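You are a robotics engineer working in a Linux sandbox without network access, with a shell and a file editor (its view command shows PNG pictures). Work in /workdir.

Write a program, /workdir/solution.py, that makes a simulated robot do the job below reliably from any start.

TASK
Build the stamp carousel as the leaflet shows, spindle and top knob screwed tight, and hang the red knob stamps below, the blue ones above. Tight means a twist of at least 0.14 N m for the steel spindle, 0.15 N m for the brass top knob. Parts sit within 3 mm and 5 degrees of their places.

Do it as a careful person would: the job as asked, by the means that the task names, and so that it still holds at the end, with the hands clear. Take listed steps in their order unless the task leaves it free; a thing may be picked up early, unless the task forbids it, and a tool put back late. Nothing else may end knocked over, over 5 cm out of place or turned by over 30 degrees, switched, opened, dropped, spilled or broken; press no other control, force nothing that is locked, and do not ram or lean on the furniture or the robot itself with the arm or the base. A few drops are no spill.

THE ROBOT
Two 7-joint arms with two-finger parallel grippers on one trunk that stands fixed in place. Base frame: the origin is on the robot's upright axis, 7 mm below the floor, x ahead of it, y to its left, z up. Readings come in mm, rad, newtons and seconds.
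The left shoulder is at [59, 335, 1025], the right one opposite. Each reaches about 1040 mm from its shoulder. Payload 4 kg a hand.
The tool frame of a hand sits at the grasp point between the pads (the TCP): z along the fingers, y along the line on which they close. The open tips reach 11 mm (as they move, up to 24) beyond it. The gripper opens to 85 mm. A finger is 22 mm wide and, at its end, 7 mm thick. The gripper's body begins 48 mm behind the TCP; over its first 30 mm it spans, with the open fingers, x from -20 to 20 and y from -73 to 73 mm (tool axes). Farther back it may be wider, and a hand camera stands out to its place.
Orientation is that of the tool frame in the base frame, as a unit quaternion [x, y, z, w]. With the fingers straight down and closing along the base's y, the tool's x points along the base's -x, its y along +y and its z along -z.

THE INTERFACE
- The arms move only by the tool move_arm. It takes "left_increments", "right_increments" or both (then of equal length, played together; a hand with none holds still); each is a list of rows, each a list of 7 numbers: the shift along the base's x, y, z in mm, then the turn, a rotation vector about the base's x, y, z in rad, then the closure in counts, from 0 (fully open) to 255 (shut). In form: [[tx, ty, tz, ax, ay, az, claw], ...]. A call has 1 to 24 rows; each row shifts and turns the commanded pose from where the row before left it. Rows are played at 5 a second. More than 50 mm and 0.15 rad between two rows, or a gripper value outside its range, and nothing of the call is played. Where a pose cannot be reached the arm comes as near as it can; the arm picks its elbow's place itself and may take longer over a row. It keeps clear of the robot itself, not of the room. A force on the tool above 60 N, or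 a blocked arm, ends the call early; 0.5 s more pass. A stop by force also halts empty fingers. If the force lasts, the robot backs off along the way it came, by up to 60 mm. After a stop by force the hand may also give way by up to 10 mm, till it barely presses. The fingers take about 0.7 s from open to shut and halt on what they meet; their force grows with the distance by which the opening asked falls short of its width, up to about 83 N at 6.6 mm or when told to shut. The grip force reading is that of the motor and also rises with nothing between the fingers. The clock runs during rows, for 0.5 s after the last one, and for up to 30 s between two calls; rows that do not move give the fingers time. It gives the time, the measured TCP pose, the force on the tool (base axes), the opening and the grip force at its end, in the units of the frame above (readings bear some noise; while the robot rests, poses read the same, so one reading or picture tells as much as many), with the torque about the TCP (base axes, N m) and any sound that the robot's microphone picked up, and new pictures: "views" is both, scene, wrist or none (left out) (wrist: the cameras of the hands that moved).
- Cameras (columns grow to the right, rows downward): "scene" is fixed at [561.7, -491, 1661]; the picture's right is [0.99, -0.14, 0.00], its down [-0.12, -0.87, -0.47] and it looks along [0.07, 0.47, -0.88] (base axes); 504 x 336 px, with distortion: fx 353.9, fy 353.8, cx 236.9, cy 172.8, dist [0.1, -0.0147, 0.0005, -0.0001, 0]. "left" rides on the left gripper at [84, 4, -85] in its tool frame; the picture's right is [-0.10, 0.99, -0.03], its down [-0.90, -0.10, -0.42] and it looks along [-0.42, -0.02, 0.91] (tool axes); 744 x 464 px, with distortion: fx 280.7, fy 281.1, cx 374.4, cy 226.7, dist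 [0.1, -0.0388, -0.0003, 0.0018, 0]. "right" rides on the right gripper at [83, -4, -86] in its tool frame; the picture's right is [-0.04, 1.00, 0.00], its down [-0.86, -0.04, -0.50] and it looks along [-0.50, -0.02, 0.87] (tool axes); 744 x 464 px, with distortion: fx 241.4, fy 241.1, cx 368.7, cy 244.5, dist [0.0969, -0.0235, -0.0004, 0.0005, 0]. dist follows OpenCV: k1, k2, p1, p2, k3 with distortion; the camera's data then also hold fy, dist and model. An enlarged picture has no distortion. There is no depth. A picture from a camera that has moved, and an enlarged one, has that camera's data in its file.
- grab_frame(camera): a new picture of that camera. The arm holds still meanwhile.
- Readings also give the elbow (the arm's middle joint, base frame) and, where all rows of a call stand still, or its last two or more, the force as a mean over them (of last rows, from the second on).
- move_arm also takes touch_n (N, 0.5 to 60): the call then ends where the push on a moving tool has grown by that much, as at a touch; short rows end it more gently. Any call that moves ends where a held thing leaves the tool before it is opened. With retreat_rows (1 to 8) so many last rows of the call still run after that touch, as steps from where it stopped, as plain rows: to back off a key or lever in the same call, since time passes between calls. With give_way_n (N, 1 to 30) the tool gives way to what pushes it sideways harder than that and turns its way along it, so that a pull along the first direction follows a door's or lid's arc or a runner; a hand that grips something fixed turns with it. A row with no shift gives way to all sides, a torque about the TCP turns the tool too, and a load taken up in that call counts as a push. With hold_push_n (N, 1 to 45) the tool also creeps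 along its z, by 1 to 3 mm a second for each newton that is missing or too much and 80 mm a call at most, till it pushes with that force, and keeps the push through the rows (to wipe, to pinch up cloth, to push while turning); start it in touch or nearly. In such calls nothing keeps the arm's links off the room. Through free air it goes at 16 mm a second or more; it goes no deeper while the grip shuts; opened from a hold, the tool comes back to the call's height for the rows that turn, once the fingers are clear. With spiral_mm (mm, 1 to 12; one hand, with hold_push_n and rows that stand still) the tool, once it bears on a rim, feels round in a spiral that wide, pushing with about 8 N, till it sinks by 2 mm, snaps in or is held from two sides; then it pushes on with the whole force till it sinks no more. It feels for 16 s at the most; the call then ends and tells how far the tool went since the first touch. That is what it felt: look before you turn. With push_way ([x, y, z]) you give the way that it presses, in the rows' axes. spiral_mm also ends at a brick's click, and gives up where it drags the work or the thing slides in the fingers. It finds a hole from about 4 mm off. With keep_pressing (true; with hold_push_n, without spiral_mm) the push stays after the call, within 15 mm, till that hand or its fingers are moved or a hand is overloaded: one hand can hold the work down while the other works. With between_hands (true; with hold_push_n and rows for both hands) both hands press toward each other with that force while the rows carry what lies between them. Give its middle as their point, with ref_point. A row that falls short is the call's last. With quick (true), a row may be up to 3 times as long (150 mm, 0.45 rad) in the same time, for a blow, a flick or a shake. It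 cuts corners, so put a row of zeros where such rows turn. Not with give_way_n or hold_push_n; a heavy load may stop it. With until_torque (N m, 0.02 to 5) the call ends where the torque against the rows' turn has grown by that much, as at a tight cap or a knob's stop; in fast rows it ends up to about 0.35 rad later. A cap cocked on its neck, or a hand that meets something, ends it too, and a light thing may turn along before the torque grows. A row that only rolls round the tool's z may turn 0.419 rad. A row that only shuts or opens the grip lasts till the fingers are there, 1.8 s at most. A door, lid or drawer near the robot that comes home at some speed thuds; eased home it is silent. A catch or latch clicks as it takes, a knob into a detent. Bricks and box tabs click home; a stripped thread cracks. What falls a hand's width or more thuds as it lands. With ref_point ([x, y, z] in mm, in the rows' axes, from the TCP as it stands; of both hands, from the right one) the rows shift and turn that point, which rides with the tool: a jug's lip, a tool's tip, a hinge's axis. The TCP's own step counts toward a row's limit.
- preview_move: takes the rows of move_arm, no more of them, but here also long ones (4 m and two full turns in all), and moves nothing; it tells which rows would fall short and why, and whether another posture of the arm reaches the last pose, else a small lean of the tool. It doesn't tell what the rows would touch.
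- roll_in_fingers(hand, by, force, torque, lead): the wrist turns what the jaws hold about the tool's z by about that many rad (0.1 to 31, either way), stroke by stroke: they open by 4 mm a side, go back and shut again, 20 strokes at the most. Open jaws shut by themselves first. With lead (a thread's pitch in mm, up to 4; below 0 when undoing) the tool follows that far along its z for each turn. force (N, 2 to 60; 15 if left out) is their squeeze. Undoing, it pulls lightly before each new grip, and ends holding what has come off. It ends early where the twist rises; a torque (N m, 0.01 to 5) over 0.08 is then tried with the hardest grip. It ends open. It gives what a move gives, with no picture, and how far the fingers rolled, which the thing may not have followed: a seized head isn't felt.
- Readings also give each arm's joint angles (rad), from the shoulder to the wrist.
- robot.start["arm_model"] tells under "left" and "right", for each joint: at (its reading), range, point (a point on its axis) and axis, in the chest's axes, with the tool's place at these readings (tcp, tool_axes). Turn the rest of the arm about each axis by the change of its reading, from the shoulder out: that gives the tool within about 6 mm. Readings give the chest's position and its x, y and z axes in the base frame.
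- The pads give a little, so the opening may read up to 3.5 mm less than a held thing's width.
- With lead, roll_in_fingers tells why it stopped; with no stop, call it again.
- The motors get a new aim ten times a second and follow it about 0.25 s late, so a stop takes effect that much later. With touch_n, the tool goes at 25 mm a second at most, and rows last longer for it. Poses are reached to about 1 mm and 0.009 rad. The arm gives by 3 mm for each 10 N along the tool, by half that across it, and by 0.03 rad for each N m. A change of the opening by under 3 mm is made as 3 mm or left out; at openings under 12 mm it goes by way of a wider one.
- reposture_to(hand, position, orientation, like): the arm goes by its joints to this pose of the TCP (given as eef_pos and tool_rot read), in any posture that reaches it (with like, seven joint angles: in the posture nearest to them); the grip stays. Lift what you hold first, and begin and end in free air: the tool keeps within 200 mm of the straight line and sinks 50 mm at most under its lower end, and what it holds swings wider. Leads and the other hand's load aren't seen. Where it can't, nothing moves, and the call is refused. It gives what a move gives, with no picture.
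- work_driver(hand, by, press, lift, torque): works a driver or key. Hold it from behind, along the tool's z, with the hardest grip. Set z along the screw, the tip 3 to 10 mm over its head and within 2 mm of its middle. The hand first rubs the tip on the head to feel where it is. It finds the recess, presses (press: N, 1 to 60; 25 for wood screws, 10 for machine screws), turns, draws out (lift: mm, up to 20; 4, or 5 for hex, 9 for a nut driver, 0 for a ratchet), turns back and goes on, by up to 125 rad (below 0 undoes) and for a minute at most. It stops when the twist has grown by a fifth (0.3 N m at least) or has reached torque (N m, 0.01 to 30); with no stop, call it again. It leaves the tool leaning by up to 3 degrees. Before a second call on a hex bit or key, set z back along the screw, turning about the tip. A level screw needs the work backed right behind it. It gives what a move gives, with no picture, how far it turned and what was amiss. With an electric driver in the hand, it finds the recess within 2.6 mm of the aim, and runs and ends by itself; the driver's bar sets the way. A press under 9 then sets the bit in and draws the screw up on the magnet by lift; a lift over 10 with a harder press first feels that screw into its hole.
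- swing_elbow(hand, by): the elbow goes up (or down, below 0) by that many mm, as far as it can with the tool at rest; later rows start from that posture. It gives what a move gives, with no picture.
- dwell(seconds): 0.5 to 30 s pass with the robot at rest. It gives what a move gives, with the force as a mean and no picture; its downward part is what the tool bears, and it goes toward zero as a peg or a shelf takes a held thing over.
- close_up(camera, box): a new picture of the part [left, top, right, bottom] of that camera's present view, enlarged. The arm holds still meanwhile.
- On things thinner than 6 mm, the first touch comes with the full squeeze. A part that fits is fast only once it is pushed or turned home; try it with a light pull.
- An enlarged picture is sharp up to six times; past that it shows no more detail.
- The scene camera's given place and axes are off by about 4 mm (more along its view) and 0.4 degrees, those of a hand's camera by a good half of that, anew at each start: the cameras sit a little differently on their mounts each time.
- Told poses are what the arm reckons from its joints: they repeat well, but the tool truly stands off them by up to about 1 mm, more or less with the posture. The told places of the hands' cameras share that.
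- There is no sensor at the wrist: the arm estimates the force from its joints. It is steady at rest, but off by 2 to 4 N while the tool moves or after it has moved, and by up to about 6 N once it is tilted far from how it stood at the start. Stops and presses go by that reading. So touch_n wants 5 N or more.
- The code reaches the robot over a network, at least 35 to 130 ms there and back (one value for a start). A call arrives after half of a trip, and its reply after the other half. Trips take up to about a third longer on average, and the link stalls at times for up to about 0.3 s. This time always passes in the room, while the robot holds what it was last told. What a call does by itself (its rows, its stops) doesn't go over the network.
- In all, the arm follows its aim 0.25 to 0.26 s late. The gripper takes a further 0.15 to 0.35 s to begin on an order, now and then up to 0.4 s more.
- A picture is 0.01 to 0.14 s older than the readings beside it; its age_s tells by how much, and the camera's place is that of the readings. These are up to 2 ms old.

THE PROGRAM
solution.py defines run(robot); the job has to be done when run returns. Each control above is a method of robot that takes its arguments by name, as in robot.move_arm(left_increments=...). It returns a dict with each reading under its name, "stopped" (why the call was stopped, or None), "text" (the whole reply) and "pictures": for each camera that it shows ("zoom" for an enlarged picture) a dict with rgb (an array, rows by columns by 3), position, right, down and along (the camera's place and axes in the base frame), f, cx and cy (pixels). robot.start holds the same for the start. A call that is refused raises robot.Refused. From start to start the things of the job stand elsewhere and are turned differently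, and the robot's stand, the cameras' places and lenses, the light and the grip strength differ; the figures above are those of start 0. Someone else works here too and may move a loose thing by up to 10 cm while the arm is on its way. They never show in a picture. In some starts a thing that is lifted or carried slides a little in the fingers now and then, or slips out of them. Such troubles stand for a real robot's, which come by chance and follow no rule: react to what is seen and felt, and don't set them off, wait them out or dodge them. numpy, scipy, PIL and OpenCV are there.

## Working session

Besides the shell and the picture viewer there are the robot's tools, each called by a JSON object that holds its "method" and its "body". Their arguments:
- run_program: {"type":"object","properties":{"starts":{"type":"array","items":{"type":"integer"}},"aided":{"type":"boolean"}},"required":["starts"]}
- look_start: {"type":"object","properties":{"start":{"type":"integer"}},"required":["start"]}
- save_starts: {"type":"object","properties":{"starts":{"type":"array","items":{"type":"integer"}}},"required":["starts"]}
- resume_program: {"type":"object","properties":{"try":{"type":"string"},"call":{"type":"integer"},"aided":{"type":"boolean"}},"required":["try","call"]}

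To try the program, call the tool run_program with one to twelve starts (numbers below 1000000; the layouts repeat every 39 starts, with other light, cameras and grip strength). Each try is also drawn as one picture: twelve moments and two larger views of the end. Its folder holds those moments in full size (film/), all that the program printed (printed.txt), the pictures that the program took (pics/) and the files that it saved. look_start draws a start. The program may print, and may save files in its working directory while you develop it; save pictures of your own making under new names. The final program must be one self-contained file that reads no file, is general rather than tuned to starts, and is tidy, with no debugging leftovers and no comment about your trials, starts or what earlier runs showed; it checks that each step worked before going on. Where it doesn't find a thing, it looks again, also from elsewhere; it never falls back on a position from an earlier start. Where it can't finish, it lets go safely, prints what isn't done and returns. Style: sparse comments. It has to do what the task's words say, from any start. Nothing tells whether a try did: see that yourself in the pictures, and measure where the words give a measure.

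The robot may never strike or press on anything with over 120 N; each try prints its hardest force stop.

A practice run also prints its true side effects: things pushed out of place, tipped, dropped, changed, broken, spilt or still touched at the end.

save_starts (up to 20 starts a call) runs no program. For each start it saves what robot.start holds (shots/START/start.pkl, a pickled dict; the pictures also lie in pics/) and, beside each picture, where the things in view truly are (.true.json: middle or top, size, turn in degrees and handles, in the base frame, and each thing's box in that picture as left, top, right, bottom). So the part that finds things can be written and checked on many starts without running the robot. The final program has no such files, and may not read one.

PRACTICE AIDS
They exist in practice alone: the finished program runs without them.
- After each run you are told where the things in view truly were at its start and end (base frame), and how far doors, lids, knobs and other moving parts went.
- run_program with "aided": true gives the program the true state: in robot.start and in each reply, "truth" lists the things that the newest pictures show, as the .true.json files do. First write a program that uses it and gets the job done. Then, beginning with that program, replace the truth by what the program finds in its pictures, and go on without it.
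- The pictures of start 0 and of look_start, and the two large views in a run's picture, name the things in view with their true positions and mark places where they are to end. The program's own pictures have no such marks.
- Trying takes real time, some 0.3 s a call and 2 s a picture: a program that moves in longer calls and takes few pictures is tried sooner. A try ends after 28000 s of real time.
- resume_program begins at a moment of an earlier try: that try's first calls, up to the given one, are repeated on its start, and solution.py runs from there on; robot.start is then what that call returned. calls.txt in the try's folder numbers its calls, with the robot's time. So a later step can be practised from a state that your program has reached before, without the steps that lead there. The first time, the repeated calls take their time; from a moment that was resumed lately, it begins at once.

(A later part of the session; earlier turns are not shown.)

```bash
cd /workdir && cat dev/src/70_job.py
```

```text
# ---------------------------------------------------------------- the job

SEAT = {SPINDLE: 24, BRASS_TUBE: 42, LARGE_WHEEL: 94, BLACK_TUBE: 118, SMALL_WHEEL: 180, KNOB: 205}
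SCREWED = {SPINDLE: 35, KNOB: 15}  # the squeeze with which they are run down
TIGHT = 0.15  # N m
MARGIN = {SPINDLE: 0.06, KNOB: 0.12}  # as the reading is rough, the strokes must together pass TIGHT by so much
SLANTS = {SPINDLE: [0], KNOB: [0], BRASS_TUBE: [0.4, 0.46], LARGE_WHEEL: [0.4, 0.46]}
STAMPS = {LARGE_WHEEL: RED_STAMP, SMALL_WHEEL: BLUE_STAMP}
ATTEMPTS = 8
DETOUR = 8.0  # the cost of moving a part twice
SHORT = 2.0  # how far from its slot's end a stamp may hang
PROUD = 9.0  # how far above its seat a part may rest before it is screwed down
HEMMING = 130.0  # within this distance a thing may be in the way of a grasp
ANY_SLANT = [0, 0.2, -0.2, 0.4, -0.4, 0.6, -0.6]
LEANS = np.array([-0.5, -0.25, 0, 0.25, 0.5, 0.65, 0.8, 0.95])
SURVEY = [(500, 110, 1.57, 0), (580, 80, 3.14, 0.3), (400, 90, 3.14, 0.22), (580, 320, 3.14, 0.3),
          (490, 330, 4.6, 0)]


class Job:
    def __init__(self, robot):
        self.link = Link(robot)
        self.arms = [Arm(self.link, side) for side in ("left", "right")]
        self.bench = Bench()
        self.built, self.hung, self.short, self.tight = {}, {}, {}, set()
        self.failures, self.whims, self.dice = 0, {}, np.random.default_rng(0)

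    def whim(self, *choice):
        """A random cost of a choice, so that each new attempt at a step differs from the last."""
        return self.failures * self.whims.setdefault((self.failures, *choice), self.dice.random())

    def other(self, arm):
        return self.arms[arm is self.arms[0]]

    @property
    def core(self):
        return [self.bench.foot, *self.built.values()]

    @property
    def wheels(self):
        return [part for part in self.core if part.shape.slots]

    @property
    def carousel(self):
        return [*self.core, *self.hung.values()]

    def loose(self, shape=None):
        taken = self.carousel + [arm.held for arm in self.arms]
        return [part for part in self.bench.parts if shape in (None, part.shape) and part not in taken]

    def from_axis(self, points):
        return norm((points - self.bench.foot.pose.p)[..., :2]) / self.bench.scale

    def blockers(self, shape, way):
        """The loose parts that a part of this shape would brush on its way."""
        course = np.linspace(way[0].p, way[-1].p, 8)

        def blocks(part):
            tall = part.skin()[part.skin()[:, 2] > course[:, 2].min() - 3]
            return (norm((tall[:, None] - course)[..., :2]) < shape.radius * part.scale + 5).any()
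        return list(filter(blocks, self.loose()))

    # ------------------------------------------------------------ moving

    def travel(self, arm, goal):
        goal = arm.eased(goal)
        for stretch, afresh in ((710, False), (660, False), (690, True)):
            if afresh:
                self.start_afresh(arm)
            path = Planner(self, arm, arm.held).route(goal, stretch)
            if arm.can_follow(path):
                return arm.follow(path + [goal] * 2)
        raise OutOfReach("the way is out of reach")

    def start_afresh(self, arm):
        """Lifts a hand over everything and takes its arm to an easy posture."""
        height = self.bench.mat.p[2] + 355
        with contextlib.suppress(OutOfReach):
            arm.go(arm.eased(arm.aim.shifted(max(0.0, height - arm.aim.p[2]) * UP), 330, 690))
        if arm.pose.p[2] > height - 60:
            arm.reposture(tool_pose([460, arm.sign * 400, height], np.pi))

    def park(self, arm):
        """Takes a hand aside, to where its camera watches the carousel."""
        foot = self.bench.foot
        if arm.perch is None:
            x, y, z = foot.pose.p
            position = np.array([np.clip(x - 50, 430, 520), arm.sign * max(arm.sign * y + 370, 370), z + 300])
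            arm.perch = arm.viewpoint(position, foot.pose.p + box([-60, 60], [-60, 60], [20, 150, 280]))
        if norm(arm.aim.p - arm.perch.p) > 1:
            self.travel(arm, arm.perch)
            arm.unwind()

    def call_in(self, arm):
        self.park(self.other(arm))
        return arm

    # ------------------------------------------------------------ looking

    def overview(self, offset=0.0):
        """Pictures of the whole table from both hands, and of their open pads."""
        views, pad_views = [], []
        for arm in self.arms:
            if self.bench.parts:
                self.park(arm)
            else:
                aside = tool_pose([460, arm.sign * 420, 1060], np.pi)
                try:
                    arm.shift(max(0.0, 1050 - arm.aim.p[2]) * UP)
                    arm.sweep_to(aside)
                except OutOfReach:
                    arm.reposture(aside)
                arm.unwind()
        for arm in self.arms:
            aside = arm.aim
            for x, y, yaw, lean in SURVEY:
                arm.claw = arm.counts(NARROW if lean else WIDE)
                arm.sweep_to(tool_pose([x - abs(offset) / 2, arm.sign * (y + offset), 1040], arm.sign * yaw, -lean * Y))
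                views.append(arm.look())
                if not lean and not self.bench.parts:
                    pad_views.append(arm.look(arm.pose.to_world(box([-16, 16], [-58, 58], [-20, 18]))))
            arm.claw = arm.counts(NARROW)
            arm.sweep_to(aside)
            arm.unwind()
        return views, pad_views

    def survey(self):
        bench = self.bench
        bench.parts = []
        views, pad_views = self.overview(20.0 * self.failures)
        for arm in self.arms:
            arm.mount = np.zeros(6)
            fit([(Pads(view), view) for view in pad_views if view.arm is arm],
                {arm: spread([1.8, 1.8, 4], 0, arm.bracket.R)}, (4, 2, 1, 0.8), jump=arm)
        for view in views:
            view.remount()
        bench.find_mat(views)
        bench.find_foot(views)
        bench.take_stock(views, [RED_STAMP, LARGE_WHEEL, SMALL_WHEEL])
        bench.calibrate(views, pad_views)
        bench.take_stock(views)
        bench.take_stock(views, upright=False)
        bench.calibrate(views, pad_views)
        bench.foot.pose = Pose(bench.foot.pose.p)
        NOTE("survey", bench.scale, bench.mat.p, bench.foot.pose.p, [a.mount[:3] for a in self.arms], [k.name for k in KIT if bench.missing(k)])  # DEV

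    def look_again(self):
        """Checks all parts from new places and searches for those that are not where they were."""
        bench = self.bench
        bench.hunches = []
        views, _ = self.overview(self.dice.uniform(-20, 60))
        shifts = square(108, 3)
        shift = shifts[sum(likeness(part, views, shifts) for part in [bench.foot, *self.wheels]).argmax()]
        if norm(shift) > 4:
            self.shift_carousel(shift)
            for arm in self.arms:
                arm.perch = None
        for part in self.loose():
            if rating(settle(part, views, spread(2, 0.03), bench.parts), views) < LIKELY + 0.05:
                bench.parts.remove(part)
        if self.wheels:
            self.review()
        bench.take_stock(views)
        bench.take_stock(views, upright=False)
        NOTE("again", shift, [k.name for k in KIT if bench.missing(k)])  # DEV

    def review(self):
        """Takes both hands clear and checks every slot."""
        for arm in self.arms:
            self.park(arm)
        self.check_slots(self.arms[0], self.wheels)

    def look_around(self, spot, half):
        """Pictures of a place from three sides."""
        arm = self.call_in(self.arms[int(spot[1] < 0)])
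        region = spot + box([-half, half], [-half, half], [-25, 25])
        arm.claw = arm.counts(NARROW)
        views = []
        for aside in ([-70, -110], [-10, 0], [-70, 110]):
            x, y = spot[:2] + aside
            position = np.array([np.clip(x, 330, 620), y, self.bench.mat.p[2] + 280])
            self.travel(arm, arm.viewpoint(position, region))
            views.append(arm.look(region))
        return views

    def inspect(self, part):
        """Makes sure how a part lies that does not plainly stand upright."""
        bench = self.bench
        views = self.look_around(part.middle, part.shape.span + 15)
        bench.parts.remove(part)
        rated, found = bench.identify(part, views, known=True)
        NOTE("inspect", part.shape.name, rated, found.middle, found.pose.tilt / DEG); SNAP("inspect", views, [found])  # DEV
        if rated < LIKELY:
            raise Trouble(f"the {part.shape.name} is not where it was")
        found.inspected = True
        bench.parts.append(found)

    def search_near(self, shape, spot, half):
        views = self.look_around(spot, half + 40)
        spots = spot + square(half, 50)
        if not self.bench.search(shape, views, 1, spots, [0 * UP]):
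            self.bench.search(shape, views, 1, spots, fallen(shape))

    def find_moved(self, part):
        """Searches round the place from which a part has gone."""
        self.bench.parts.remove(part)
        self.search_near(part.shape, part.middle, 100)

    def follow_hunches(self, shape):
        """Takes a close look wherever a missing part seemed to be."""
        bench, tried = self.bench, []
        for _, part in best_first(bench.hunches):
            fresh = bench.room(part.middle[None])[0] > 4 and all(norm(part.middle - spot) > 20 for spot in tried)
            if part.shape is shape and bench.missing(shape) and fresh and len(tried) < 3:
                tried.append(part.middle)
                with contextlib.suppress(OutOfReach):
                    self.search_near(shape, part.middle, 25)

    def stock(self, shape):
        """The loose parts of a shape, each well enough known to be picked up."""
        closely = functools.partial(self.follow_hunches, shape)
        for look in (closely, self.look_again, closely, self.look_again, closely):
            if self.bench.missing(shape) and not self.loose(shape):
                look()
        if not self.loose(shape):
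            raise (GiveUp if self.bench.missing(shape) else Trouble)(f"no loose {shape.name} was found")
        for part in self.loose(shape):
            afloat = abs(part.pose.p[2] - self.bench.ground(part.pose.p))
            if not part.inspected and (part.pose.tilt > 4 * DEG or afloat > 3 or part.quality < 0.55):
                self.inspect(part)
        return self.loose(shape)

    def shift_carousel(self, by):
        for part in self.carousel:
            part.pose = part.pose.shifted(by)

    def set_wheel(self, wheel, pose):
        """Gives a wheel a pose and takes its stamps along; returns them all."""
        wheel.pose = pose
        places = [place for place in self.hung if place[0] is wheel]
        for place in places:
            self.hung[place].pose = hanging(*place, self.short.get(place, 0.0))
        return [wheel, *(self.hung[place] for place in places)]

    def watch(self, arm, doubted=None):
        """Pictures from both hands of the carousel and of a part in doubt, and what may hide things in them."""
        core = [part for part in self.core if part is not doubted]
        points = np.vstack([part.skin() for part in [*self.carousel, doubted] if part])
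        points = (points[:, None] + box([-6, 6], [-6, 6], [-6, 6])).reshape(-1, 3)
        views = [hand.look(points) for hand in (arm, self.other(arm))]
        others = self.bench.parts + [views[0].hand]
        for view in views:
            fit([(part, view) for part in core], {view: spread([1.5, 1.5, 0.8], 0, view.tool.R.T)}, (3, 1.5),
                others, jump=view)
        slack = {view: spread(0.6, 0.0005) for view in views}
        for wheel in [part for part in core if part.shape.slots]:
            backing = [(sum(support(part, views, others) for part in self.set_wheel(wheel, pose)), pose)
                       for pose in turns(wheel)]
            self.set_wheel(wheel, best_first(backing)[0][1])
            slack[wheel] = spread(0.2, [0.005, 0.005, 0.015])
        fit(list(itertools.product(core, views)), slack, (2, 1.2, 0.8), others)
        NOTE("  watch", views[0].tool.R @ views[0].error[:3], views[1].error[:3], [round(p.quality, 2) for p in self.core], [w.pose.yaw / DEG for w in self.wheels])  # DEV
        if max(part.quality for part in core) < 0.42:
            SNAP("lost", views, self.carousel, others)  # DEV
            raise Lost("the carousel is not where it was")
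        drift = views[0].tool.R @ views[0].error[:3]
        self.shift_carousel(-drift)
        for view in views:
            view.error[:3] -= drift @ view.tool.R
            view.remount()
        return views, others

    def sight(self, arm, in_the_open=True):
        """Measures how the held part and the carousel stand to each other."""
        part = arm.held
        part.pose = arm.pose @ arm.hold
        views, others = self.watch(arm, part)
        tool = views[0].tool
        expected = part.pose = tool @ arm.hold
        band, rest = part.at(part.shape.grip[0]), [other for other in others if other is not part]
        wobble = 0.035 if part.shape in STAMPS.values() else 0.015

        def reading(pose, doubt):
            slack = spread([doubt, 0.5, 1.5 * doubt], [wobble, 0.03 * doubt, wobble], tool.R, part.middle - band)
            found = settle(part.placed(pose), views, slack, rest, 2 + doubt)
            return found.quality * (found.evidence > 25), found.pose
        best = reading(expected, 1)
        if best[0] < 0.65 and in_the_open:
            swung = [expected.turned(angle * tool.R[:, 1], band).shifted(-sunk * UP)
                     for angle in np.arange(-8, 9) * 2.5 / max(part.shape.span, 35) for sunk in (0, 3, 6)]
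            swung.sort(key=lambda pose: -support(part.placed(pose), views, rest))
            rival = best_first([reading(expected, 3)] + [reading(pose, 2) for pose in swung[:2]])[0]
            best = rival if rival[0] > max(best[0] + 0.04, 0.54) else best
        part.quality, part.pose = best
        NOTE("  sight", part.quality, (tool.inverse() @ part.pose).p - arm.hold.p, part.pose.tilt / DEG); SNAP("sight", views, self.carousel + [part], others)  # DEV
        if part.quality < (0.4 if in_the_open else LIKELY):
            part.pose = expected
            self.feel_grip(arm)
            if in_the_open:
                raise Trouble(f"the {part.shape.name} is not seen well in the hand")
        arm.hold = tool.inverse() @ part.pose

    def feel_grip(self, arm):
        part = arm.held
        arm.grip(part.width - part.shape.grip[2] - 3.5)
        if arm.width < part.width - part.shape.grip[2] - 2:
            raise Slipped(f"the {part.shape.name} is no longer in the hand")
        arm.grip(part.width - part.shape.grip[2])

    # ------------------------------------------------------------ handling

    def reach_round(self, arm, part, slant):
        """Brings the open fingers round a part, after a last look at it."""
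        self.call_in(arm)
< truncated lines 315-471 >
...etter reach; or else frees it."""
        for near in sorted(self.loose(), key=lambda other: norm(other.middle - part.middle))[:3]:
            cost, arm, slant = self.best_grip(near)
            NOTE("move over", near.shape.name, cost, slant)  # DEV
            if cost < NEVER and norm(near.middle - part.middle) < HEMMING:
                self.pick(arm, near, slant)
                return self.put_down(arm, then, None if near is part else part)
            if near is part and self.from_axis(part.middle) < HEMMING and self.shove(part):
                return self.find_moved(part)
        raise Trouble(f"there is no room to grasp the {part.shape.name}")

    def shove(self, part):
        """Pushes a part away from the carousel with shut fingers. False if there is no room for that."""
        outward = unit((part.middle - self.bench.foot.pose.p) * [1, 1, 0])
        ways = 60 * heading(bearing(outward) + np.linspace(-1.5, 1.5, 9))
        ways = [way for way in ways if self.bench.off_mat(part.middle + way) < -20
                and set(self.blockers(part.shape, [part.pose, part.pose.shifted(1.4 * way)])) <= {part}]
        plans = [(*Planner(self, arm, part, 1.0).shove(way, outward), arm) for arm in self.arms for way in ways]
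        _, poses, arm = min(plans, key=lambda plan: plan[0], default=(NEVER, None, None))
        NOTE("shove", len(ways), [plan[0] for plan in plans], poses and [p.p for p in poses])  # DEV
        if poses:
            self.call_in(arm).claw = arm.counts(1.0)
            self.travel(arm, poses[0])
            if not arm.go(poses[1], 5, touch_n=8):
                arm.go(poses[-1], 3, touch_n=8)
            arm.shift(poses[0].p - poses[1].p, 15)
        return bool(poses)

    def bring(self, arm, way, yaws=None, above=0.0):
        """Takes the held part to the beginning of its way; at the end it may be let go a little early."""
        planner = Planner(self, arm, arm.held, arm.held.width + 10)
        _, poses = planner.placing(arm.hold, [way[0], way[1].shifted(2 * UP)], yaws)
        if not poses:
            raise OutOfReach(f"the {arm.held.shape.name} cannot be placed as it is held")
        self.travel(arm, poses[0].shifted(above * UP))

    # ------------------------------------------------------------ the spindle and what goes on it

    def on_axis(self, height):
        return Pose(self.bench.foot.at(height))

    def wheel_yaws(self, shape):
        """The large wheel's slots face past the loose parts, and one slot of the small wheel is in line with one."""
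        if shape is SMALL_WHEEL:
            return self.built[LARGE_WHEEL].pose.yaw + np.arange(20) * np.pi / 10
        yaws = np.arange(60) * 6 * DEG
        wheels = [Part(shape, self.on_axis(SEAT[shape]).turned(yaw * UP), self.bench.scale) for yaw in yaws[:12]]
        blocked = np.tile([sum(len(self.blockers(RED_STAMP, way_in(wheel, slot))) for slot in range(5))
                           for wheel in wheels], 5)
        blocked = 3 * blocked + np.roll(blocked, 1) + np.roll(blocked, -1)
        return yaws[blocked <= blocked.min() + 3 * self.failures]

    def make_room(self):
        for part in self.loose():
            if part.shape is not LARGE_WHEEL and self.from_axis(part.middle) < max(97, 84 + part.shape.radius):
                self.move_over(part)

    def assemble(self, shape):
        if shape not in self.built:
            self.mount(shape)
        arm = min(self.arms, key=lambda arm: self.from_axis(arm.aim.p))
        self.confirm(arm, shape, 7 * (shape in SCREWED))
        if shape in SCREWED:
            self.tighten(arm, shape)

    def mount(self, shape):
        """Puts a part on the foot's stud or on the spindle."""
        over_tip = 41 if shape is SPINDLE else 220
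        way = [self.on_axis(over_tip), self.on_axis(SEAT[shape])]
        arm, _ = self.fetch(shape, [way])
        part = arm.held
        with contextlib.suppress(Slipped):  # it may have fallen into place
            self.bring(arm, way, self.wheel_yaws(shape) if shape.slots else None, 11)
            self.align(arm, lambda: self.on_axis(over_tip), 0.7)
            self.thread(arm, way)
        stays = shape in SCREWED and arm.aim.tilt > 2.9
        self.let_go(arm, part, 35 * (UP if arm.aim.tilt > 2.9 else -arm.aim.axis) * (not stays))
        self.built[shape] = part

    def thread(self, arm, way):
        shape = arm.held.shape

        def above(pose):
            return (arm.pose @ arm.hold).p[2] - pose.p[2]
        touched = self.lower(arm, 24)
        past_tip = above(way[0]) < -9.5
        if above(way[1]) > (PROUD if touched else 6) and past_tip:
            touched = arm.shift((5 - above(way[1])) * UP, 5, touch_n=10)
        if not touched:
            self.lower(arm, above(way[1]) + 4)
        NOTE("  lowered", above(way[1]), arm.reading("ft_force"))  # DEV
        if above(way[1]) > PROUD:
            self.sight(arm)
            if above(way[1]) > PROUD:
                arm.shift((11 - above(way[0])) * UP, 8)
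                raise Trouble(f"the {shape.name} did not go on")

    def confirm(self, arm, shape, proud=0.0):
        """Checks that a part is on the carousel. True if it sits in its place, or at most so far above it."""
        part = self.built[shape]

        def seat():
            return self.on_axis(SEAT[shape]).turned(part.pose.yaw * UP)
        part.pose = seat().shifted(0.8 * proud * UP)
        views, others = self.watch(arm, part)
        if shape.slots:
            find_slots(part, views, others)
        settle(part, views, spread([0.4, 0.4, 2.5], [0.005, 0.005, 0.03]), others)
        NOTE("  confirm", shape.name, part.pose.p - seat().p, part.quality); SNAP("confirm", views, self.carousel + [part], others)  # DEV
        if part.quality < 0.38:
            self.bench.parts.remove(self.built.pop(shape))
            raise Slipped(f"the {shape.name} is not on the carousel")
        gap, part.pose = part.pose.p[2] - seat().p[2], seat()
        return gap < proud + 2.7

    def tighten(self, arm, shape):
        part = self.built[shape]
        grasp = part.pose @ grip_on(part, 0)
        if norm(arm.aim.p - grasp.p) > 15:
            arm = min(self.arms, key=lambda arm: Planner(self, arm, part, opening(part)).grasp(0)[0])
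            self.reach_round(arm, part, 0)
        arm.go(tool_pose([*arm.aim.p[:2], grasp.p[2] + 1], yaw_and_lean(arm.aim)[0]), 5)
        arm.run_down(SCREWED[shape])
        excess = itertools.accumulate(max(0.0, arm.wring() - TIGHT) for _ in range(7))
        tight = any(total > MARGIN[shape] / (1 + self.failures) for total in excess)
        arm.grip(part.width + 12)
        arm.shift((shape.height - shape.grip[0] + 30) * UP, 15)
        # The pads may slip early on the thin spindle. The knob's twist passes through it and proves both.
        if not (self.confirm(arm, shape) and (tight or shape is SPINDLE)):
            raise Trouble(f"the {shape.name} is not screwed down tight")
        if tight:
            self.tight |= {shape, SPINDLE}

    # ------------------------------------------------------------ the stamps

    def hang(self, wheel, slots):
        arm, choice = self.fetch(STAMPS[wheel.shape], [way_in(wheel, slot) for slot in slots])
        slot, rim = slots[choice], wheel.shape.radius - wheel.shape.place
        self.bring(arm, way_in(wheel, slot))
        self.sight(arm)
        self.carry(arm, way_in(wheel, slot)[0], 10)
        self.carry(arm, hanging(wheel, slot, rim + 8, 5), 5, touch_n=8)
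        self.align(arm, lambda: hanging(wheel, slot, rim + 7, 4.5), 1.5)
        self.slide_in(arm, wheel, slot)

    def slide_in(self, arm, wheel, slot):
        part = arm.held
        try:
            self.carry(arm, hanging(wheel, slot, -0.3, 4.5), 2.5, touch_n=6)
            self.sight(arm, in_the_open=False)
            short = norm((part.at(HEAD) - hanging(wheel, slot).p)[:2])
            NOTE("  slid", slot, short, arm.reading("ft_force"))  # DEV
            if short > 5:
                raise Trouble(f"the {part.shape.name} did not slide into its slot")
            askew = wrap(wheel.pose.yaw - self.wheels[0].pose.yaw, np.pi / 10)
            if abs(askew) > 2 * DEG:  # the stamp's neck turns its wheel back into line with the lower one
                self.set_wheel(wheel, wheel.pose.turned(-askew * UP))
            arm.shift(part.placed(hanging(wheel, slot, -0.3, 0.3)).at(HEAD) - part.at(HEAD), 2, touch_n=7)
        except Slipped:
            pass  # it may hang all the same
        except Trouble:
            self.carry(arm, way_in(wheel, slot)[0], 5)
            raise
        self.let_go(arm, part, -35 * arm.aim.axis)
        self.hung[wheel, slot], self.short[wheel, slot] = part, 0.0
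        self.check_slots(arm, [wheel])
        if (wheel, slot) not in self.hung:
            raise Slipped(f"the {part.shape.name} does not hang in its slot")

    def check_slots(self, arm, wheels):
        """Finds which slots hold a stamp, and how far from the slot's end it hangs."""
        views, others = self.watch(arm)
        for place in [(wheel, slot) for wheel in wheels for slot in range(wheel.shape.slots)]:
            known, home = self.hung.get(place), hanging(*place)
            rest = [other for other in others if other is not known]
            guesses = [Part(STAMPS[place[0].shape], hanging(*place, out), self.bench.scale) for out in range(0, 14, 2)]
            found = settle(max(guesses, key=lambda guess: support(guess, views, rest)), views,
                           spread([1.5, 1.2, 0.5], [0.01, 0.01, 0], home.R), rest)
            hue = max(likeness(found, [view], edges=0)[0] for view in views)
            if known or found.quality > 0.3: NOTE("    hung", place[1], home.to_local(found.middle), found.pose.tilt / DEG, found.quality, found.evidence, hue)  # DEV
            if found.evidence > 30 and found.quality > 0.5 and (known or hue > 0.4):
                if not known:
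                    self.hung[place] = found
                    self.bench.parts.append(found)
                self.hung[place].pose, self.short[place] = found.pose, home.to_local(found.at(HEAD))[0]
            elif known and found.evidence > 30 and found.quality < 0.4 and hue < 0.3:
                self.bench.parts.remove(self.hung.pop(place))
        SNAP("hung", views, self.carousel, others)  # DEV

    def push_home(self, wheel, slot):
        """Takes hold of a stamp that hangs short of its slot's end and slides it in."""
        part = self.hung[wheel, slot]
        _, arm, slant = self.best_grip(part)
        self.seize(arm, part, slant)
        del self.hung[wheel, slot]
        arm.shift(4 * UP, 2)
        self.slide_in(arm, wheel, slot)

    # ------------------------------------------------------------ the order of work

    def recover(self, trouble):
        """Where things may have moved, and after every third failure, empties the hands and looks at all anew."""
        slipped = isinstance(trouble, Slipped)
        if slipped or isinstance(trouble, Lost) or self.failures % 3 == 0:
            for arm in self.arms:
                if arm.held and slipped:
                    self.bench.parts.remove(arm.held)
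                    self.let_go(arm, arm.held, -30 * arm.aim.axis)
                elif arm.held:
                    self.put_down(arm)
            self.look_again()

    def persist(self, step, *arguments):
        trouble = None
        for self.failures in range(ATTEMPTS):
            try:
                if trouble and step != self.survey:
                    self.recover(trouble)
                return step(*arguments)
            except Trouble as new:
                print(f"Setback: {new}.")
                trouble = new
        raise trouble

    def next_stamp(self, wheel):
        """Hangs or moves one stamp; False if every slot of the wheel holds one at its end already."""
        empty = [slot for slot in range(wheel.shape.slots) if (wheel, slot) not in self.hung]
        short = [place for place in self.hung if place[0] is wheel and self.short[place] > SHORT]
        if short:
            self.push_home(*short[0])
        elif empty:
            self.hang(wheel, empty)
        return bool(short or empty)

    def fill(self, wheel):
        """True if there was anything to do."""
        for count in range(3 * wheel.shape.slots):
            if not self.persist(self.next_stamp, wheel):
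                return count > 0
        raise Trouble(f"the {STAMPS[wheel.shape].name}s do not stay in their slots")

    def build(self):
        self.persist(self.survey)
        for shape in SEAT:
            if shape is LARGE_WHEEL:
                self.persist(self.make_room)
            self.persist(self.assemble, shape)
            if shape is LARGE_WHEEL:
                self.fill(self.built[LARGE_WHEEL])
        self.fill(self.built[SMALL_WHEEL])
        for _ in range(3):
            self.persist(self.review)
            if not any([self.fill(wheel) for wheel in self.wheels]):
                break

    def stand_clear(self):
        for arm in sorted(self.arms, key=lambda arm: not arm.held):
            if arm.held and self.failures < ATTEMPTS / 2:
                self.put_down(arm)
            elif arm.held:
                arm.shift((self.bench.mat.p[2] - arm.aim.p[2]) * UP, 4, touch_n=8)
                self.let_go(arm, arm.held, -45 * arm.aim.axis)
            if self.bench.parts:
                self.park(arm)

    def undone(self):
        steps = [f"the {shape.name} is not on" for shape in SEAT if shape not in self.built]
        steps += [f"the {shape.name} is not tight" for shape in SCREWED if shape in self.built.keys() - self.tight]
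        for wheel, shape in STAMPS.items():
            home = sum(part.shape is shape and self.short[place] <= SHORT for place, part in self.hung.items())
            if home < wheel.slots:
                steps.append(f"{wheel.slots - home} of the {shape.name}s are not in place")
        return steps


def way_in(wheel, slot):
    """A stamp's pose clear of the wheel's rim before a slot, and at that slot's end."""
    clear = wheel.shape.radius - wheel.shape.place + STAMPS[wheel.shape].radius + 9
    return [hanging(wheel, slot, clear, 5), hanging(wheel, slot)]


def hanging(wheel, slot, out=0.0, up=0.0):
    """The pose of a stamp in a wheel's slot, or so far out of it and above it."""
    angle = wheel.pose.yaw + 2 * np.pi * slot / wheel.shape.slots
    offset = (wheel.shape.place + out) * heading(angle) + (PLATE - HEAD + up) * UP
    return Pose(wheel.pose.p + wheel.scale * offset, turn(angle * UP))


def run(robot):
    job = Job(robot)
    for work in (job.build, functools.partial(job.persist, job.stand_clear)):
        try:
            work()
        except Exception as error:
            print(f"Stopped: {error}.")
            import traceback; NOTE(traceback.format_exc()[-900:])  # DEV
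    undone = job.undone()
    print(f"Not done: {'; '.join(undone)}." if undone else "The carousel is built and all stamps hang on it.")
```

```bash
cd /workdir && sed -n 310,475p dev/src/70_job.py
```

```text
    # ------------------------------------------------------------ handling

    def reach_round(self, arm, part, slant):
        """Brings the open fingers round a part, after a last look at it."""
        self.call_in(arm)
        arm.claw = arm.counts(opening(part))
        _, poses = Planner(self, arm, part, opening(part)).grasp(slant)
        if not poses:
            raise Trouble(f"there is no room to grasp the {part.shape.name}")
        grasp = poses[-1]
        back = part.pose.axis if part.pose.tilt < 0.6 and part not in self.hung.values() else -grasp.axis
        self.travel(arm, grasp.shifted((part.shape.height - part.shape.grip[0] + 36) * back))
        before = part.at(part.shape.grip[0])
        view = arm.look(part.middle + (part.skin() - part.middle) * 1.3)
        found = settle(part.placed(part.pose), [view], spread([2, 2, 0.4 + part.pose.tilt], [0.01, 0.01, 0.03]),
                       [other for other in self.bench.parts if other is not part])
        moved = found.at(part.shape.grip[0]) - before
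        NOTE("pick", part.shape.name, arm.side, slant, before, moved, found.quality); SNAP("pick", [view], [found])  # DEV
        if found.quality < max(0.3, 0.45 - 0.05 * self.failures) or norm(moved) > 5:
            if part in self.loose():
                self.find_moved(part)
            raise Trouble(f"the {part.shape.name} is not where it was")
        part.pose, hover = found.pose, arm.aim
        if arm.go(grasp.shifted(moved), 5, touch_n=9):
            arm.go(hover, 15)
            part.doubt()
            raise Trouble(f"the fingers met something beside the {part.shape.name}")
        return hover

    def seize(self, arm, part, slant):
        hover = self.reach_round(arm, part, slant)
        arm.grip(part.width - part.shape.grip[2])
        if not -4 < arm.width - part.width < 2.5:
            self.let_go(arm, part, hover.p - arm.aim.p)
            part.doubt()
            raise Trouble(f"the fingers did not close on the {part.shape.name}")
        hold = arm.pose.inverse() @ part.pose
        arm.held, arm.hold = part, hold.shifted(-Y * arm.pose.to_local(part.at(part.shape.grip[0]))[1])

    def pick(self, arm, part, slant):
        self.seize(arm, part, slant)
        outward = unit((part.middle - self.bench.foot.pose.p) * [1, 1, 0])
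        overhung = max(0.0, 90 - self.from_axis(part.skin()).min()) * (LARGE_WHEEL in self.built)
        free = arm.aim.shifted(14 * UP + overhung * outward)
        arm.follow(line(arm.aim, free, 5) + [free.shifted(16 * UP)])

    def let_go(self, arm, part, away):
        if arm.held:
            part.pose = arm.pose @ arm.hold
        arm.held = arm.hold = None
        arm.grip(part.width + 10)
        arm.shift(away, 15)

    def put_down(self, arm, then=None, clear_of=None):
        """Puts the held part on a bare spot of the mat, upright if the grip allows, in easy reach of the next arm."""
        bench, part = self.bench, arm.held
        planner = Planner(self, arm, part, opening(part))
        bench.parts.remove(part)
        room = np.minimum(bench.room(bench.bare), self.from_axis(bench.bare) - 115)
        bench.parts.append(part)
        if clear_of:
            room[norm(bench.bare - clear_of.middle) < HEMMING + 10] = 0

        def drawback(i):
            above = tool_pose(bench.bare[i] + 120 * UP, np.pi)
            return (4 * (then or arm).strain(above) + max(0, 90 - room[i]) / 20
                    + norm(bench.bare[i] - arm.aim.p) / 300)
        spots = bench.bare[sorted(np.flatnonzero(room > part.shape.radius + 15), key=drawback)[:24:3]]
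        ways = [0 * UP] if planner.can_stand(arm.hold) else fallen(part.shape)[:24:2]
        plans = [planner.placing(arm.hold, [bench.resting(part.shape, spot, way).pose])
                 for spot in spots for way in ways]
        _, poses = min(((cost + 0.02 * i, poses) for i, (cost, poses) in enumerate(plans)), key=lambda plan: plan[0],
                       default=(NEVER, None))
        if not poses:
            raise Trouble(f"there is no room to put the {part.shape.name} down")
        goal = poses[0] @ arm.hold
        self.travel(arm, poses[0].shifted(25 * UP))
        part.pose = arm.pose @ arm.hold
        view = arm.look(part.middle + (part.skin() - part.middle) * 1.4)
        if settle(part, [view], spread([1.5, 0.3, 1.5], [0.01, 0.08, 0.01], view.tool.R), reach=4).quality > LIKELY:
            arm.hold = view.tool.inverse() @ part.pose
        NOTE("put down", part.shape.name, goal.p, part.quality); SNAP("down", [view], [part])  # DEV
        self.carry(arm, goal.shifted(8 * UP), 5, touch_n=8)
        self.lower(arm, 16)
        self.let_go(arm, part, -45 * arm.aim.axis)
        part.doubt()

    def carry(self, arm, goal, step=40.0, **options):
        """Takes the held part straight to a pose, without turning it about its own axis."""
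        now = arm.pose @ arm.hold
        tilt = swing(now.axis, goal.axis)
        return arm.go(arm.aim.turned(tilt * (norm(tilt) > DEG / 2), now.p).shifted(goal.p - now.p), step, **options)

    def lower(self, arm, depth):
        """Lowers the held part until it rests on something, and eases off."""
        if arm.shift(-depth * UP, 1.2, touch_n=6):
            arm.shift(0.3 * UP)
            return True
        return False

    def align(self, arm, goal, tolerance):
        """Brings the held part to the pose that goal() names on the carousel, by sight."""
        for leeway in np.linspace(0, 1, 6):
            self.sight(arm)
            part = arm.held
            error = max(norm((part.at(z) - goal().p)[:2]) for z in (0, min(part.shape.height, 50)))
            self.carry(arm, goal(), 10)
            if error < tolerance + leeway:
                return
        raise Trouble(f"the {arm.held.shape.name} could not be lined up")

    def fetch(self, shape, ways):
        """Picks up a part with the hand that can best take it along one of the ways; returns hand and way."""
        for arm in self.arms:
            if arm.held:
                planner = Planner(self, arm, arm.held, arm.held.width + 10)
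                costs = [planner.placing(arm.hold, way)[0] + NEVER * len(self.blockers(shape, way)) for way in ways]
                if arm.held.shape is shape and min(costs) < 15:
                    return arm, int(np.argmin(costs))
                self.put_down(arm)
        for _ in range(6):
            parts = self.stock(shape)
            blockers = [set(self.blockers(shape, way)) for way in ways]
            grips = list(itertools.product(self.arms, SLANTS.get(shape, ANY_SLANT)))
            taking = np.array([[Planner(self, arm, part, opening(part)).grasp(slant)[0] if part.pose.tilt < 0.6
                                else NEVER for arm, slant in grips] for part in parts])
            placing = np.array([[Planner(self, arm, parts[0], parts[0].width + 10).placing(
                grip_on(parts[0], slant).inverse(), way)[0] + 2 * abs(slant) for arm, slant in grips] for way in ways])
            direct = taking[:, None] + placing
            costs = np.minimum(direct.min(2), placing.min(1) + DETOUR)
            costs += DETOUR * np.array([[len(others - {part}) for others in blockers] for part in parts])
            i, j = min(zip(*linear_sum_assignment(costs)),
                       key=lambda pair: (parts[pair[0]].pose.tilt < 0.6, costs[pair]))
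            NOTE("fetch", shape.name, taking[i].min(), placing[j].min(), costs[i, j])  # DEV
            if placing[j].min() >= NEVER:
                raise OutOfReach(f"the place of the {shape.name} is out of reach")
            if blockers[j] - {parts[i]}:
                self.move_over((blockers[j] - {parts[i]}).pop())
            elif direct[i, j].min() > placing[j].min() + DETOUR:
                self.move_over(parts[i], grips[placing[j].argmin()][0])
            else:
                arm, slant = grips[direct[i, j].argmin()]
                self.pick(arm, parts[i], slant)
                return arm, j
        raise Trouble(f"no good grasp on the {shape.name} was found")

    def best_grip(self, part):
        """Cost, arm and slant of the best grasp of a part that is only to be moved; a tube has no top end."""
        poses, grips = [part.pose], []
        if part.shape in (BRASS_TUBE, BLACK_TUBE) and part.pose.tilt > 0.6:
            poses.append(part.pose.turned(np.pi * part.pose.R[:, 0], part.middle))
        for part.pose, arm in itertools.product(poses, self.arms):
            planner, tilt = Planner(self, arm, part, opening(part)), part.pose.tilt
            for slant in ANY_SLANT if tilt < 0.6 else np.outer([1, -1], tilt - LEANS).ravel():
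                stands = planner.can_stand(grip_on(part, 1.055 * slant).inverse())
                cost = planner.grasp(slant)[0] + 2 * abs(slant - 0.1) + DETOUR * (not stands)
                grips.append((cost, arm, slant, part.pose))
        *grip, part.pose = min(grips, key=lambda grip: grip[0])
        return grip

    def move_over(self, part, then=None):
        """Stands up a fallen part, takes one out of the way or into better reach; or else frees it."""
        for near in sorted(self.loose(), key=lambda other: norm(other.middle - part.middle))[:3]:
            cost, arm, slant = self.best_grip(near)
            NOTE("move over", near.shape.name, cost, slant)  # DEV
            if cost < NEVER and norm(near.middle - part.middle) < HEMMING:
```

```bash
cd /workdir && cat dev/src/50_arm.py dev/src/60_plan.py; cat dev/mk.sh
```

```text
# ---------------------------------------------------------------- arms

YAWS = np.arange(24) * np.pi / 12
NARROW, WIDE = 14.0, 85.3
FULL_STRETCH = 730.0
EASY_JOINTS = [0.0, 0.5, -0.7, 1.5, 0.3, 1.4]


def tool_pose(p, yaw, lean=np.zeros(3)):
    return Pose(p, turn(lean) @ turn(yaw * UP) @ DOWN)


def yaw_and_lean(pose):
    lean = swing(-UP, pose.axis)
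    return bearing(-(turn(-lean) @ pose.R)[:, 0]), lean


def line(a, b, step=40.0, spin=0, bow=np.zeros(3)):
    """Poses from a to b; spin adds whole turns about the upright, bow bends the way."""
    (yaw_a, lean_a), (yaw_b, lean_b) = yaw_and_lean(a), yaw_and_lean(b)
    yaw, lean = wrap(yaw_b - yaw_a) + 2 * np.pi * spin, lean_b - lean_a
    count = int(max(norm(b.p - a.p + np.pi * bow) / step, (abs(yaw) + norm(lean)) / 0.14)) + 1
    return [tool_pose(a.p + t * (b.p - a.p) + np.sin(np.pi * t) * bow, yaw_a + t * yaw, lean_a + t * lean)
            for t in np.arange(1, count + 1) / count]


class Link:
    """The robot with its newest readings."""

    def __init__(self, robot):
        self.robot, self.now = robot, dict(robot.start)

    def call(self, name, **arguments):
        try:
            reply = getattr(self.robot, name)(**arguments)
        except self.robot.Refused as refusal:
            raise OutOfReach(f"{name} was refused: {refusal}") from None
        self.now.update(reply)
        return reply


class Arm:
    def __init__(self, link, side):
        self.link, self.side = link, side
        self.sign = 1 if side == "left" else -1
        model = link.now["arm_model"][side]
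        joints = np.array(model["point"])
        self.shoulder = joints[1] + link.now["chest position"]
        self.upper, self.fore = norm(joints[3] - joints[1]), norm(joints[5] - joints[3])
        self.palm = norm(joints[5] - model["tcp"])
        self.resume()
        self.mount = np.zeros(6)
        self.held = self.hold = self.perch = None
        self.bracket = self.pose.inverse() @ camera_pose(link.now["pictures"][side])
        self.lens = View(link.now["pictures"][side], self)

    def reading(self, name):
        return np.array(self.link.now[f"{self.side}_{name}"], float)

    @property
    def pose(self):
        return Pose(self.reading("eef_pos"), Rotation.from_quat(self.reading("tool_rot")).as_matrix())

    @property
    def width(self):
        return float(self.reading("grip_width"))

    @staticmethod
    def counts(width):
        return int(np.clip(round((85.3 - width) * 2.97), 0, 255))

    def hand(self, gap=None):
        return Hand(self.pose, gap or self.width, self.bracket)

    def posture(self, pose):
        """Stretch, wrist bend and wrist roll at a pose, with the elbow up and a little out."""
        out = pose.p - self.palm * pose.axis - self.shoulder
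        stretch = norm(out)
        out = out / stretch
        along = min((self.upper ** 2 - self.fore ** 2 + stretch ** 2) / (2 * stretch), self.upper)
        side = unit(np.array([-out[1], out[0], 0.0]))
        raised = 0.94 * unit(UP - out * out[2]) + 0.34 * self.sign * side
        fore = unit((stretch - along) * out - np.sqrt(self.upper ** 2 - along ** 2) * raised)
        x, y, z = fore @ pose.R
        bend = np.arccos(np.clip(z, -1, 1)) * np.sign((fore - z * pose.axis) @ (out + 0.5 * UP))
        return stretch, bend, np.arctan2(-y, x)

    def strain(self, pose):
        """Zero in an easy posture, one at a joint's end or with the wrist at the trunk."""
        stretch, bend, roll = self.posture(pose)
        wrist = pose.p - self.palm * pose.axis
        return max(0.0, (stretch - 660) / 62, (320 - stretch) / 60, (0.7 - bend) / 0.45,
                   (bend - 1.6) / 0.36, (abs(roll) - 2.0) / 0.7, (270 - wrist[0]) / 80)

    def eased(self, pose, least=0.0, most=FULL_STRETCH):
        """The pose, leant so that the arm's stretch stays within these bounds."""
        out, stretch = unit((pose.p - self.shoulder) * [1, 1, 0]), self.posture(pose)[0]
        return pose.turned((stretch - np.clip(stretch, least, most)) / 270 * np.cross(out, UP))

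    def sweep(self, a, b, step=40.0, bow=np.zeros(3)):
        """The line from a to b that keeps the wrist's roll within its range."""
        def last_roll(spin):
            rolls = np.unwrap([self.posture(pose)[2] for pose in [a] + line(a, b, 40, spin)[::3] + [b]])
            rolls += 2 * np.pi * round((self.sign * self.reading("joint angles")[6] - rolls[0]) / (2 * np.pi))
            return abs(rolls[-1])
        return line(a, b, step, min((0, -1, 1), key=last_roll), bow)

    def rows(self, path):
        return [[*map(float, b.p - a.p), *map(float, turn_vector(b.R @ a.R.T)), self.claw]
                for a, b in zip([self.aim] + path, path)]

    def can_follow(self, path):
        every = -(-len(path) // 23)
        rows = self.rows(path[every - 1:-1:every] + path[-1:])
        reply = self.link.call("preview_move", **{f"{self.side}_increments": rows})
        return f"{self.side} hand would fall short" not in reply

    def follow(self, path, **options):
        """Plays a path. True if a stop that was asked for ended it."""
        for i in range(0, len(path), 24):
            piece = path[i:i + 24]
            reply = self.link.call("move_arm", **{f"{self.side}_increments": self.rows(piece)}, **options)
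            why = reply["stopped"]
            if why:
                self.aim = self.pose if "measured" in why else Pose(self.pose.p, piece[-1].R)
                if "left the tool" in why:
                    raise Slipped("the part left the fingers")
                if "asked" in why:
                    return True
                self.aim = self.pose
                raise Trouble(why)
            self.aim = piece[-1]
        if norm(self.pose.p - self.aim.p) > 12:
            self.aim = self.pose
            raise OutOfReach("the arm fell short")
        return False

    def go(self, pose, step=40.0, **options):
        return self.follow(line(self.aim, pose, step) + [pose], **options)

    def shift(self, by, step=40.0, **options):
        return self.go(self.aim.shifted(by), step, **options)

    def sweep_to(self, pose):
        self.follow(self.sweep(self.aim, pose, 45) + [pose] * 2)

    def resume(self):
        """Takes up where a call that moves by itself has left the hand."""
        self.aim, self.claw = self.pose, self.counts(self.width)

    def reposture(self, pose, roll=0.0):
        """Goes to a pose by the joints, ending in an easy posture; the hand must be in free air."""
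        reply = self.link.call("reposture_to", hand=self.side, position=pose.p.tolist(),
                               orientation=Rotation.from_matrix(pose.R).as_quat().tolist(),
                               like=[*EASY_JOINTS, float(roll)])
        self.aim = pose if norm(self.pose.p - pose.p) < 3 else self.pose
        if "left the tool" in (reply["stopped"] or ""):
            raise Slipped("the part left the fingers")

    def unwind(self):
        joints = self.reading("joint angles")
        if joints[1] < 0 or abs(joints[0]) > 1.7 or abs(joints[2]) > 1.8:
            NOTE("unwind", self.side, joints)  # DEV
            with contextlib.suppress(OutOfReach):
                self.reposture(self.aim, joints[6])
            NOTE("unwound", self.reading("joint angles"))  # DEV

    def grip(self, width):
        self.claw = self.counts(width)
        self.follow([self.aim] * 2)

    def level(self):
        """Sets the open hand upright where it is, with the wrist's roll in the middle of its range."""
        yaw = yaw_and_lean(self.aim)[0] + self.sign * self.reading("joint angles")[6]
        self.sweep_to(tool_pose(self.aim.p, yaw))

    def run_down(self, squeeze):
        """Screws in what is between the fingers until it resists, or by the whole length of its thread."""
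        for _ in range(6):
            reply = self.link.call("roll_in_fingers", hand=self.side, by=8.7, force=squeeze, torque=0.12, lead=1.0)
            self.resume()
            NOTE("  roll", reply.get("fingers rolled"), reply.get("strokes"), self.pose.p, self.width, reply["stopped"], YAWS_NOW(self))  # DEV
            self.level()
            if reply["stopped"]:
                return

    def wring(self):
        """One slow clockwise stroke with the hardest grip. Returns the twist that ceases as the fingers open."""
        start, claw = self.aim, self.claw
        self.grip(0)
        self.follow([start.turned(-angle * UP) for angle in np.linspace(0.02, 0.16, 8)])
        twist, self.claw = self.reading("torque")[2], claw
        self.follow([self.aim] * 2)
        twist -= self.reading("torque")[2]
        NOTE("  wring", twist, YAWS_NOW(self))  # DEV
        self.go(start)
        return twist

    def look(self, points=None):
        """A picture from this hand's camera, enlarged round the points if some are given."""
        if points is not None:
            pixels = self.lens.moved_to(self.pose).project(points)
            size = np.array(self.lens.size, float)
            low, high = np.maximum(pixels.min(0), 0), np.minimum(pixels.max(0), size)
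            part = max(((high - low) / size).max(), 1 / 6)
            if part < 0.85:
                corner = np.clip((low + high - part * size) / 2, 0, (1 - part) * size)
                frame = [int(v) for v in (*corner, *(corner + part * size))]
                return View(self.link.call("close_up", camera=self.side, box=frame)["pictures"]["zoom"], self)
        return View(self.link.call("grab_frame", camera=self.side)["pictures"][self.side], self)

    def viewpoint(self, position, points):
        """An easy pose at a position from which the camera shows the points."""
        hand, way = self.hand(NARROW), points.mean(0) - position

        def cost(pose):
            view = self.lens.moved_to(pose, hand)
            aside = 1 - unit(points.mean(0) - view.pose.p) @ view.pose.axis
            return (4 * self.strain(pose) ** 2 + 3 * (1 - view.shows(points, 15).mean()) + aside
                    + 0.15 * abs(self.posture(pose)[2]) + 0.3 * (np.pi - pose.tilt))
        leans = [share * swing(-UP, unit(way)) - ahead * Y for share in (0, 0.3, 0.6) for ahead in (0, 0.2, 0.4)]
        return min((tool_pose(position, yaw, lean) for yaw in YAWS[::2] for lean in leans), key=cost)


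# ---------------------------------------------------------------- planning

NEVER = 1000.0
STEEPEST = 1.15


class Planner:
    """Rates poses of an arm's hand among the things on the table, leaving out the part that it handles."""

    def __init__(self, job, arm, part=None, gap=None):
        self.bench, self.arm, self.part, self.whim = job.bench, arm, part, job.whim
        self.hand, self.other_hand, self.limit = arm.hand(gap), job.other(arm).aim.p, 1.18 + 0.03 * job.failures
        self.cloud, self.depth, self.wheels = job.bench.cloud(part), job.bench.depth(part), job.wheels

    def clearance(self, pose, hold=None, fingers=1.0):
        room = min(self.hand.distance(pose.to_local(self.cloud), fingers),
                   self.bench.headroom(pose.to_world(self.hand.corners[2:].reshape(-1, 3)), self.depth).min())
        if hold:
            points, shape = (pose @ hold).to_local(self.cloud) / self.part.scale, self.part.shape
            outside = [norm(points[:, :2]) - shape.radius, abs(points[:, 2] - shape.height / 2) - shape.height / 2]
            room = min(room, np.hypot(*np.maximum(outside, 0)).min())
        return room

    def blind(self, pose):
        """The share of what lies between the fingers that a wheel hides from the hand's camera."""
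        points, eye = pose.to_world(box([-8, 0, 8], [0], [10])), pose.to_world(self.arm.bracket.p)
        return max((wheel.hides(points, eye).mean() for wheel in self.wheels), default=0.0)

    def can_stand(self, hold):
        """Whether the part can be stood upright on the table while it is held so."""
        return hold.tilt > np.pi - STEEPEST and hold.to_local(self.hand.corners[2:])[..., 2].min() > 2

    def choose(self, options):
        """The cost of the best of some short lists of poses, and that list."""
        def effort(poses):
            strain = max(self.arm.strain(pose) for pose in poses)
            roll = self.arm.posture(poses[0])[2]
            crossing = max(0.0, -self.arm.sign * poses[0].p[1]) / 150
            whim = self.whim(self.arm) + self.whim(self.arm, round(roll))
            barred = strain > self.limit or poses[0].tilt < np.pi - STEEPEST
            return 3 * strain ** 2 + 0.05 * roll ** 2 + crossing ** 2 + whim + NEVER * barred
        best = NEVER, None
        for cost, poses in sorted(((effort(poses), poses) for poses in options), key=lambda pair: pair[0]):
            if cost >= best[0]:
                break
            room = min(self.clearance(pose, fingers=3.0) for pose in poses)
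            cost += 6 * max(0.0, 1 - room / 16) ** 2 + NEVER * (room < 1.5) + 5 * max(map(self.blind, poses))
            if cost < best[0]:
                best = cost, poses
        return best

    def grasp(self, slant):
        """The best grasp of the part where it lies."""
        options, grip = [], grip_on(self.part, slant)
        for yaw in level_yaws(self.part.pose, grip.inverse()):
            pose = self.part.pose @ Pose(0 * UP, turn(yaw * UP)) @ grip
            pads = pose.to_world(self.hand.corners[0]) + 2 * pose.axis
            pose = pose.shifted(UP * max(0.0, (self.bench.ground(pads) + 1 - pads[:, 2]).max()))
            options.append([self.arm.eased(pose.shifted(back)) for back in (-45 * pose.axis, 35 * UP)] + [pose])
        return self.choose(options)

    def placing(self, hold, way, yaws=None):
        """The best way for the hand to take the part through some poses, turned as it likes about its axis."""
        yaws = level_yaws(way[0], hold) if yaws is None else yaws
        return self.choose([[pose @ Pose(0 * UP, turn(yaw * UP)) @ hold.inverse() for pose in way] for yaw in yaws])

    def shove(self, way, outward):
        """The best poses for the finger tips to come down behind the part and push it; the more outward the better."""
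        options, middle = [], self.part.middle
        behind = ((middle - self.part.skin()) @ unit(way)).max() + 18
        for lean, yaw, height in itertools.product((0.35, 0.7, 1.0), YAWS[::2], (9, 20)):
            hand = tool_pose([*middle[:2], self.bench.ground(middle) + height], yaw, lean * np.cross(UP, outward))
            if hand.p[2] < middle[2] + 5:
                hand = hand.shifted(-finger_tip(0) * hand.axis - behind * unit(way))
                options.append([hand.shifted(-60 * hand.axis)] + [hand.shifted(t * way) for t in (0, 0.65, 1.3)])
        cost, poses = self.choose(options)
        return cost - 8 * unit(way) @ outward, poses

    def route(self, goal, stretch):
        """The lowest path to the goal that clears everything and, on the way, stretches the arm only so far."""
        arm, start = self.arm, self.arm.aim
        ends = np.array([arm.posture(pose)[0] for pose in (start, goal)])
        aside = np.cross(goal.p - start.p, UP)

        def eased(pose):
            leeway = 0.2 * norm(pose.p - [start.p, goal.p])
            return arm.eased(pose, min(330, *(ends + leeway)), max(stretch, *(ends - leeway)))

        def astray(pose):
            return arm.strain(pose) > 1 or norm(pose.p - self.other_hand) < 280 or self.bench.off_mat(pose.p) > 30

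        def passable(pose, bowed):
            if bowed and astray(pose):
                return False
            return self.clearance(pose, arm.hold) > np.clip(norm(pose.p - goal.p) / 2, 3, 18)
        for height in min(start.p[2], goal.p[2]) + np.arange(0, 500, 20):
            a, b = (pose.shifted(max(0.0, height - pose.p[2]) * UP) for pose in (start, goal))
            for share in (0, 0.2, -0.2, 0.45, -0.45):
                across = arm.sweep(a, b, 20, share * aside)
                if all(passable(eased(pose), share) for pose in across[::-4] + across):
                    path = map(eased, line(start, a) + arm.sweep(a, b, 40, share * aside) + line(b, goal, 30))
                    return [pose for pair in itertools.pairwise([start, *path]) for pose in line(*pair, 48)]
        raise OutOfReach("no free way was found")


def level_yaws(pose, hold):
    """The turns of a hand round a part's axis at which its two fingers are equally high."""
    if np.sin(pose.tilt) < 0.56:
        return YAWS
    return bearing(pose.R[2]) - bearing(hold.R[1]) + np.array([1, -1]) * np.pi / 2


def grip_on(part, slant):
    """The tool's pose in the frame of the part; a slant above 0 leans the part's top toward the camera."""
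    height, reach, _ = part.shape.grip
    band = Pose(part.scale * height * UP, DOWN @ turn(slant * Y))
    return band.shifted((reach - finger_tip(part.width)) * band.axis)


def opening(part):
    return part.width + 14


#!/bin/bash
cd /workdir
if [ "$1" = final ]; then cat dev/src/*.py | grep -v '# DEV$' > solution.py; else cat dev/src/*.py dev/rec.py > solution.py; fi
python3 -m py_compile solution.py && wc -l solution.py
```

```bash
cd /workdir && dev/mk.sh
```

```text
1945 solution.py
```

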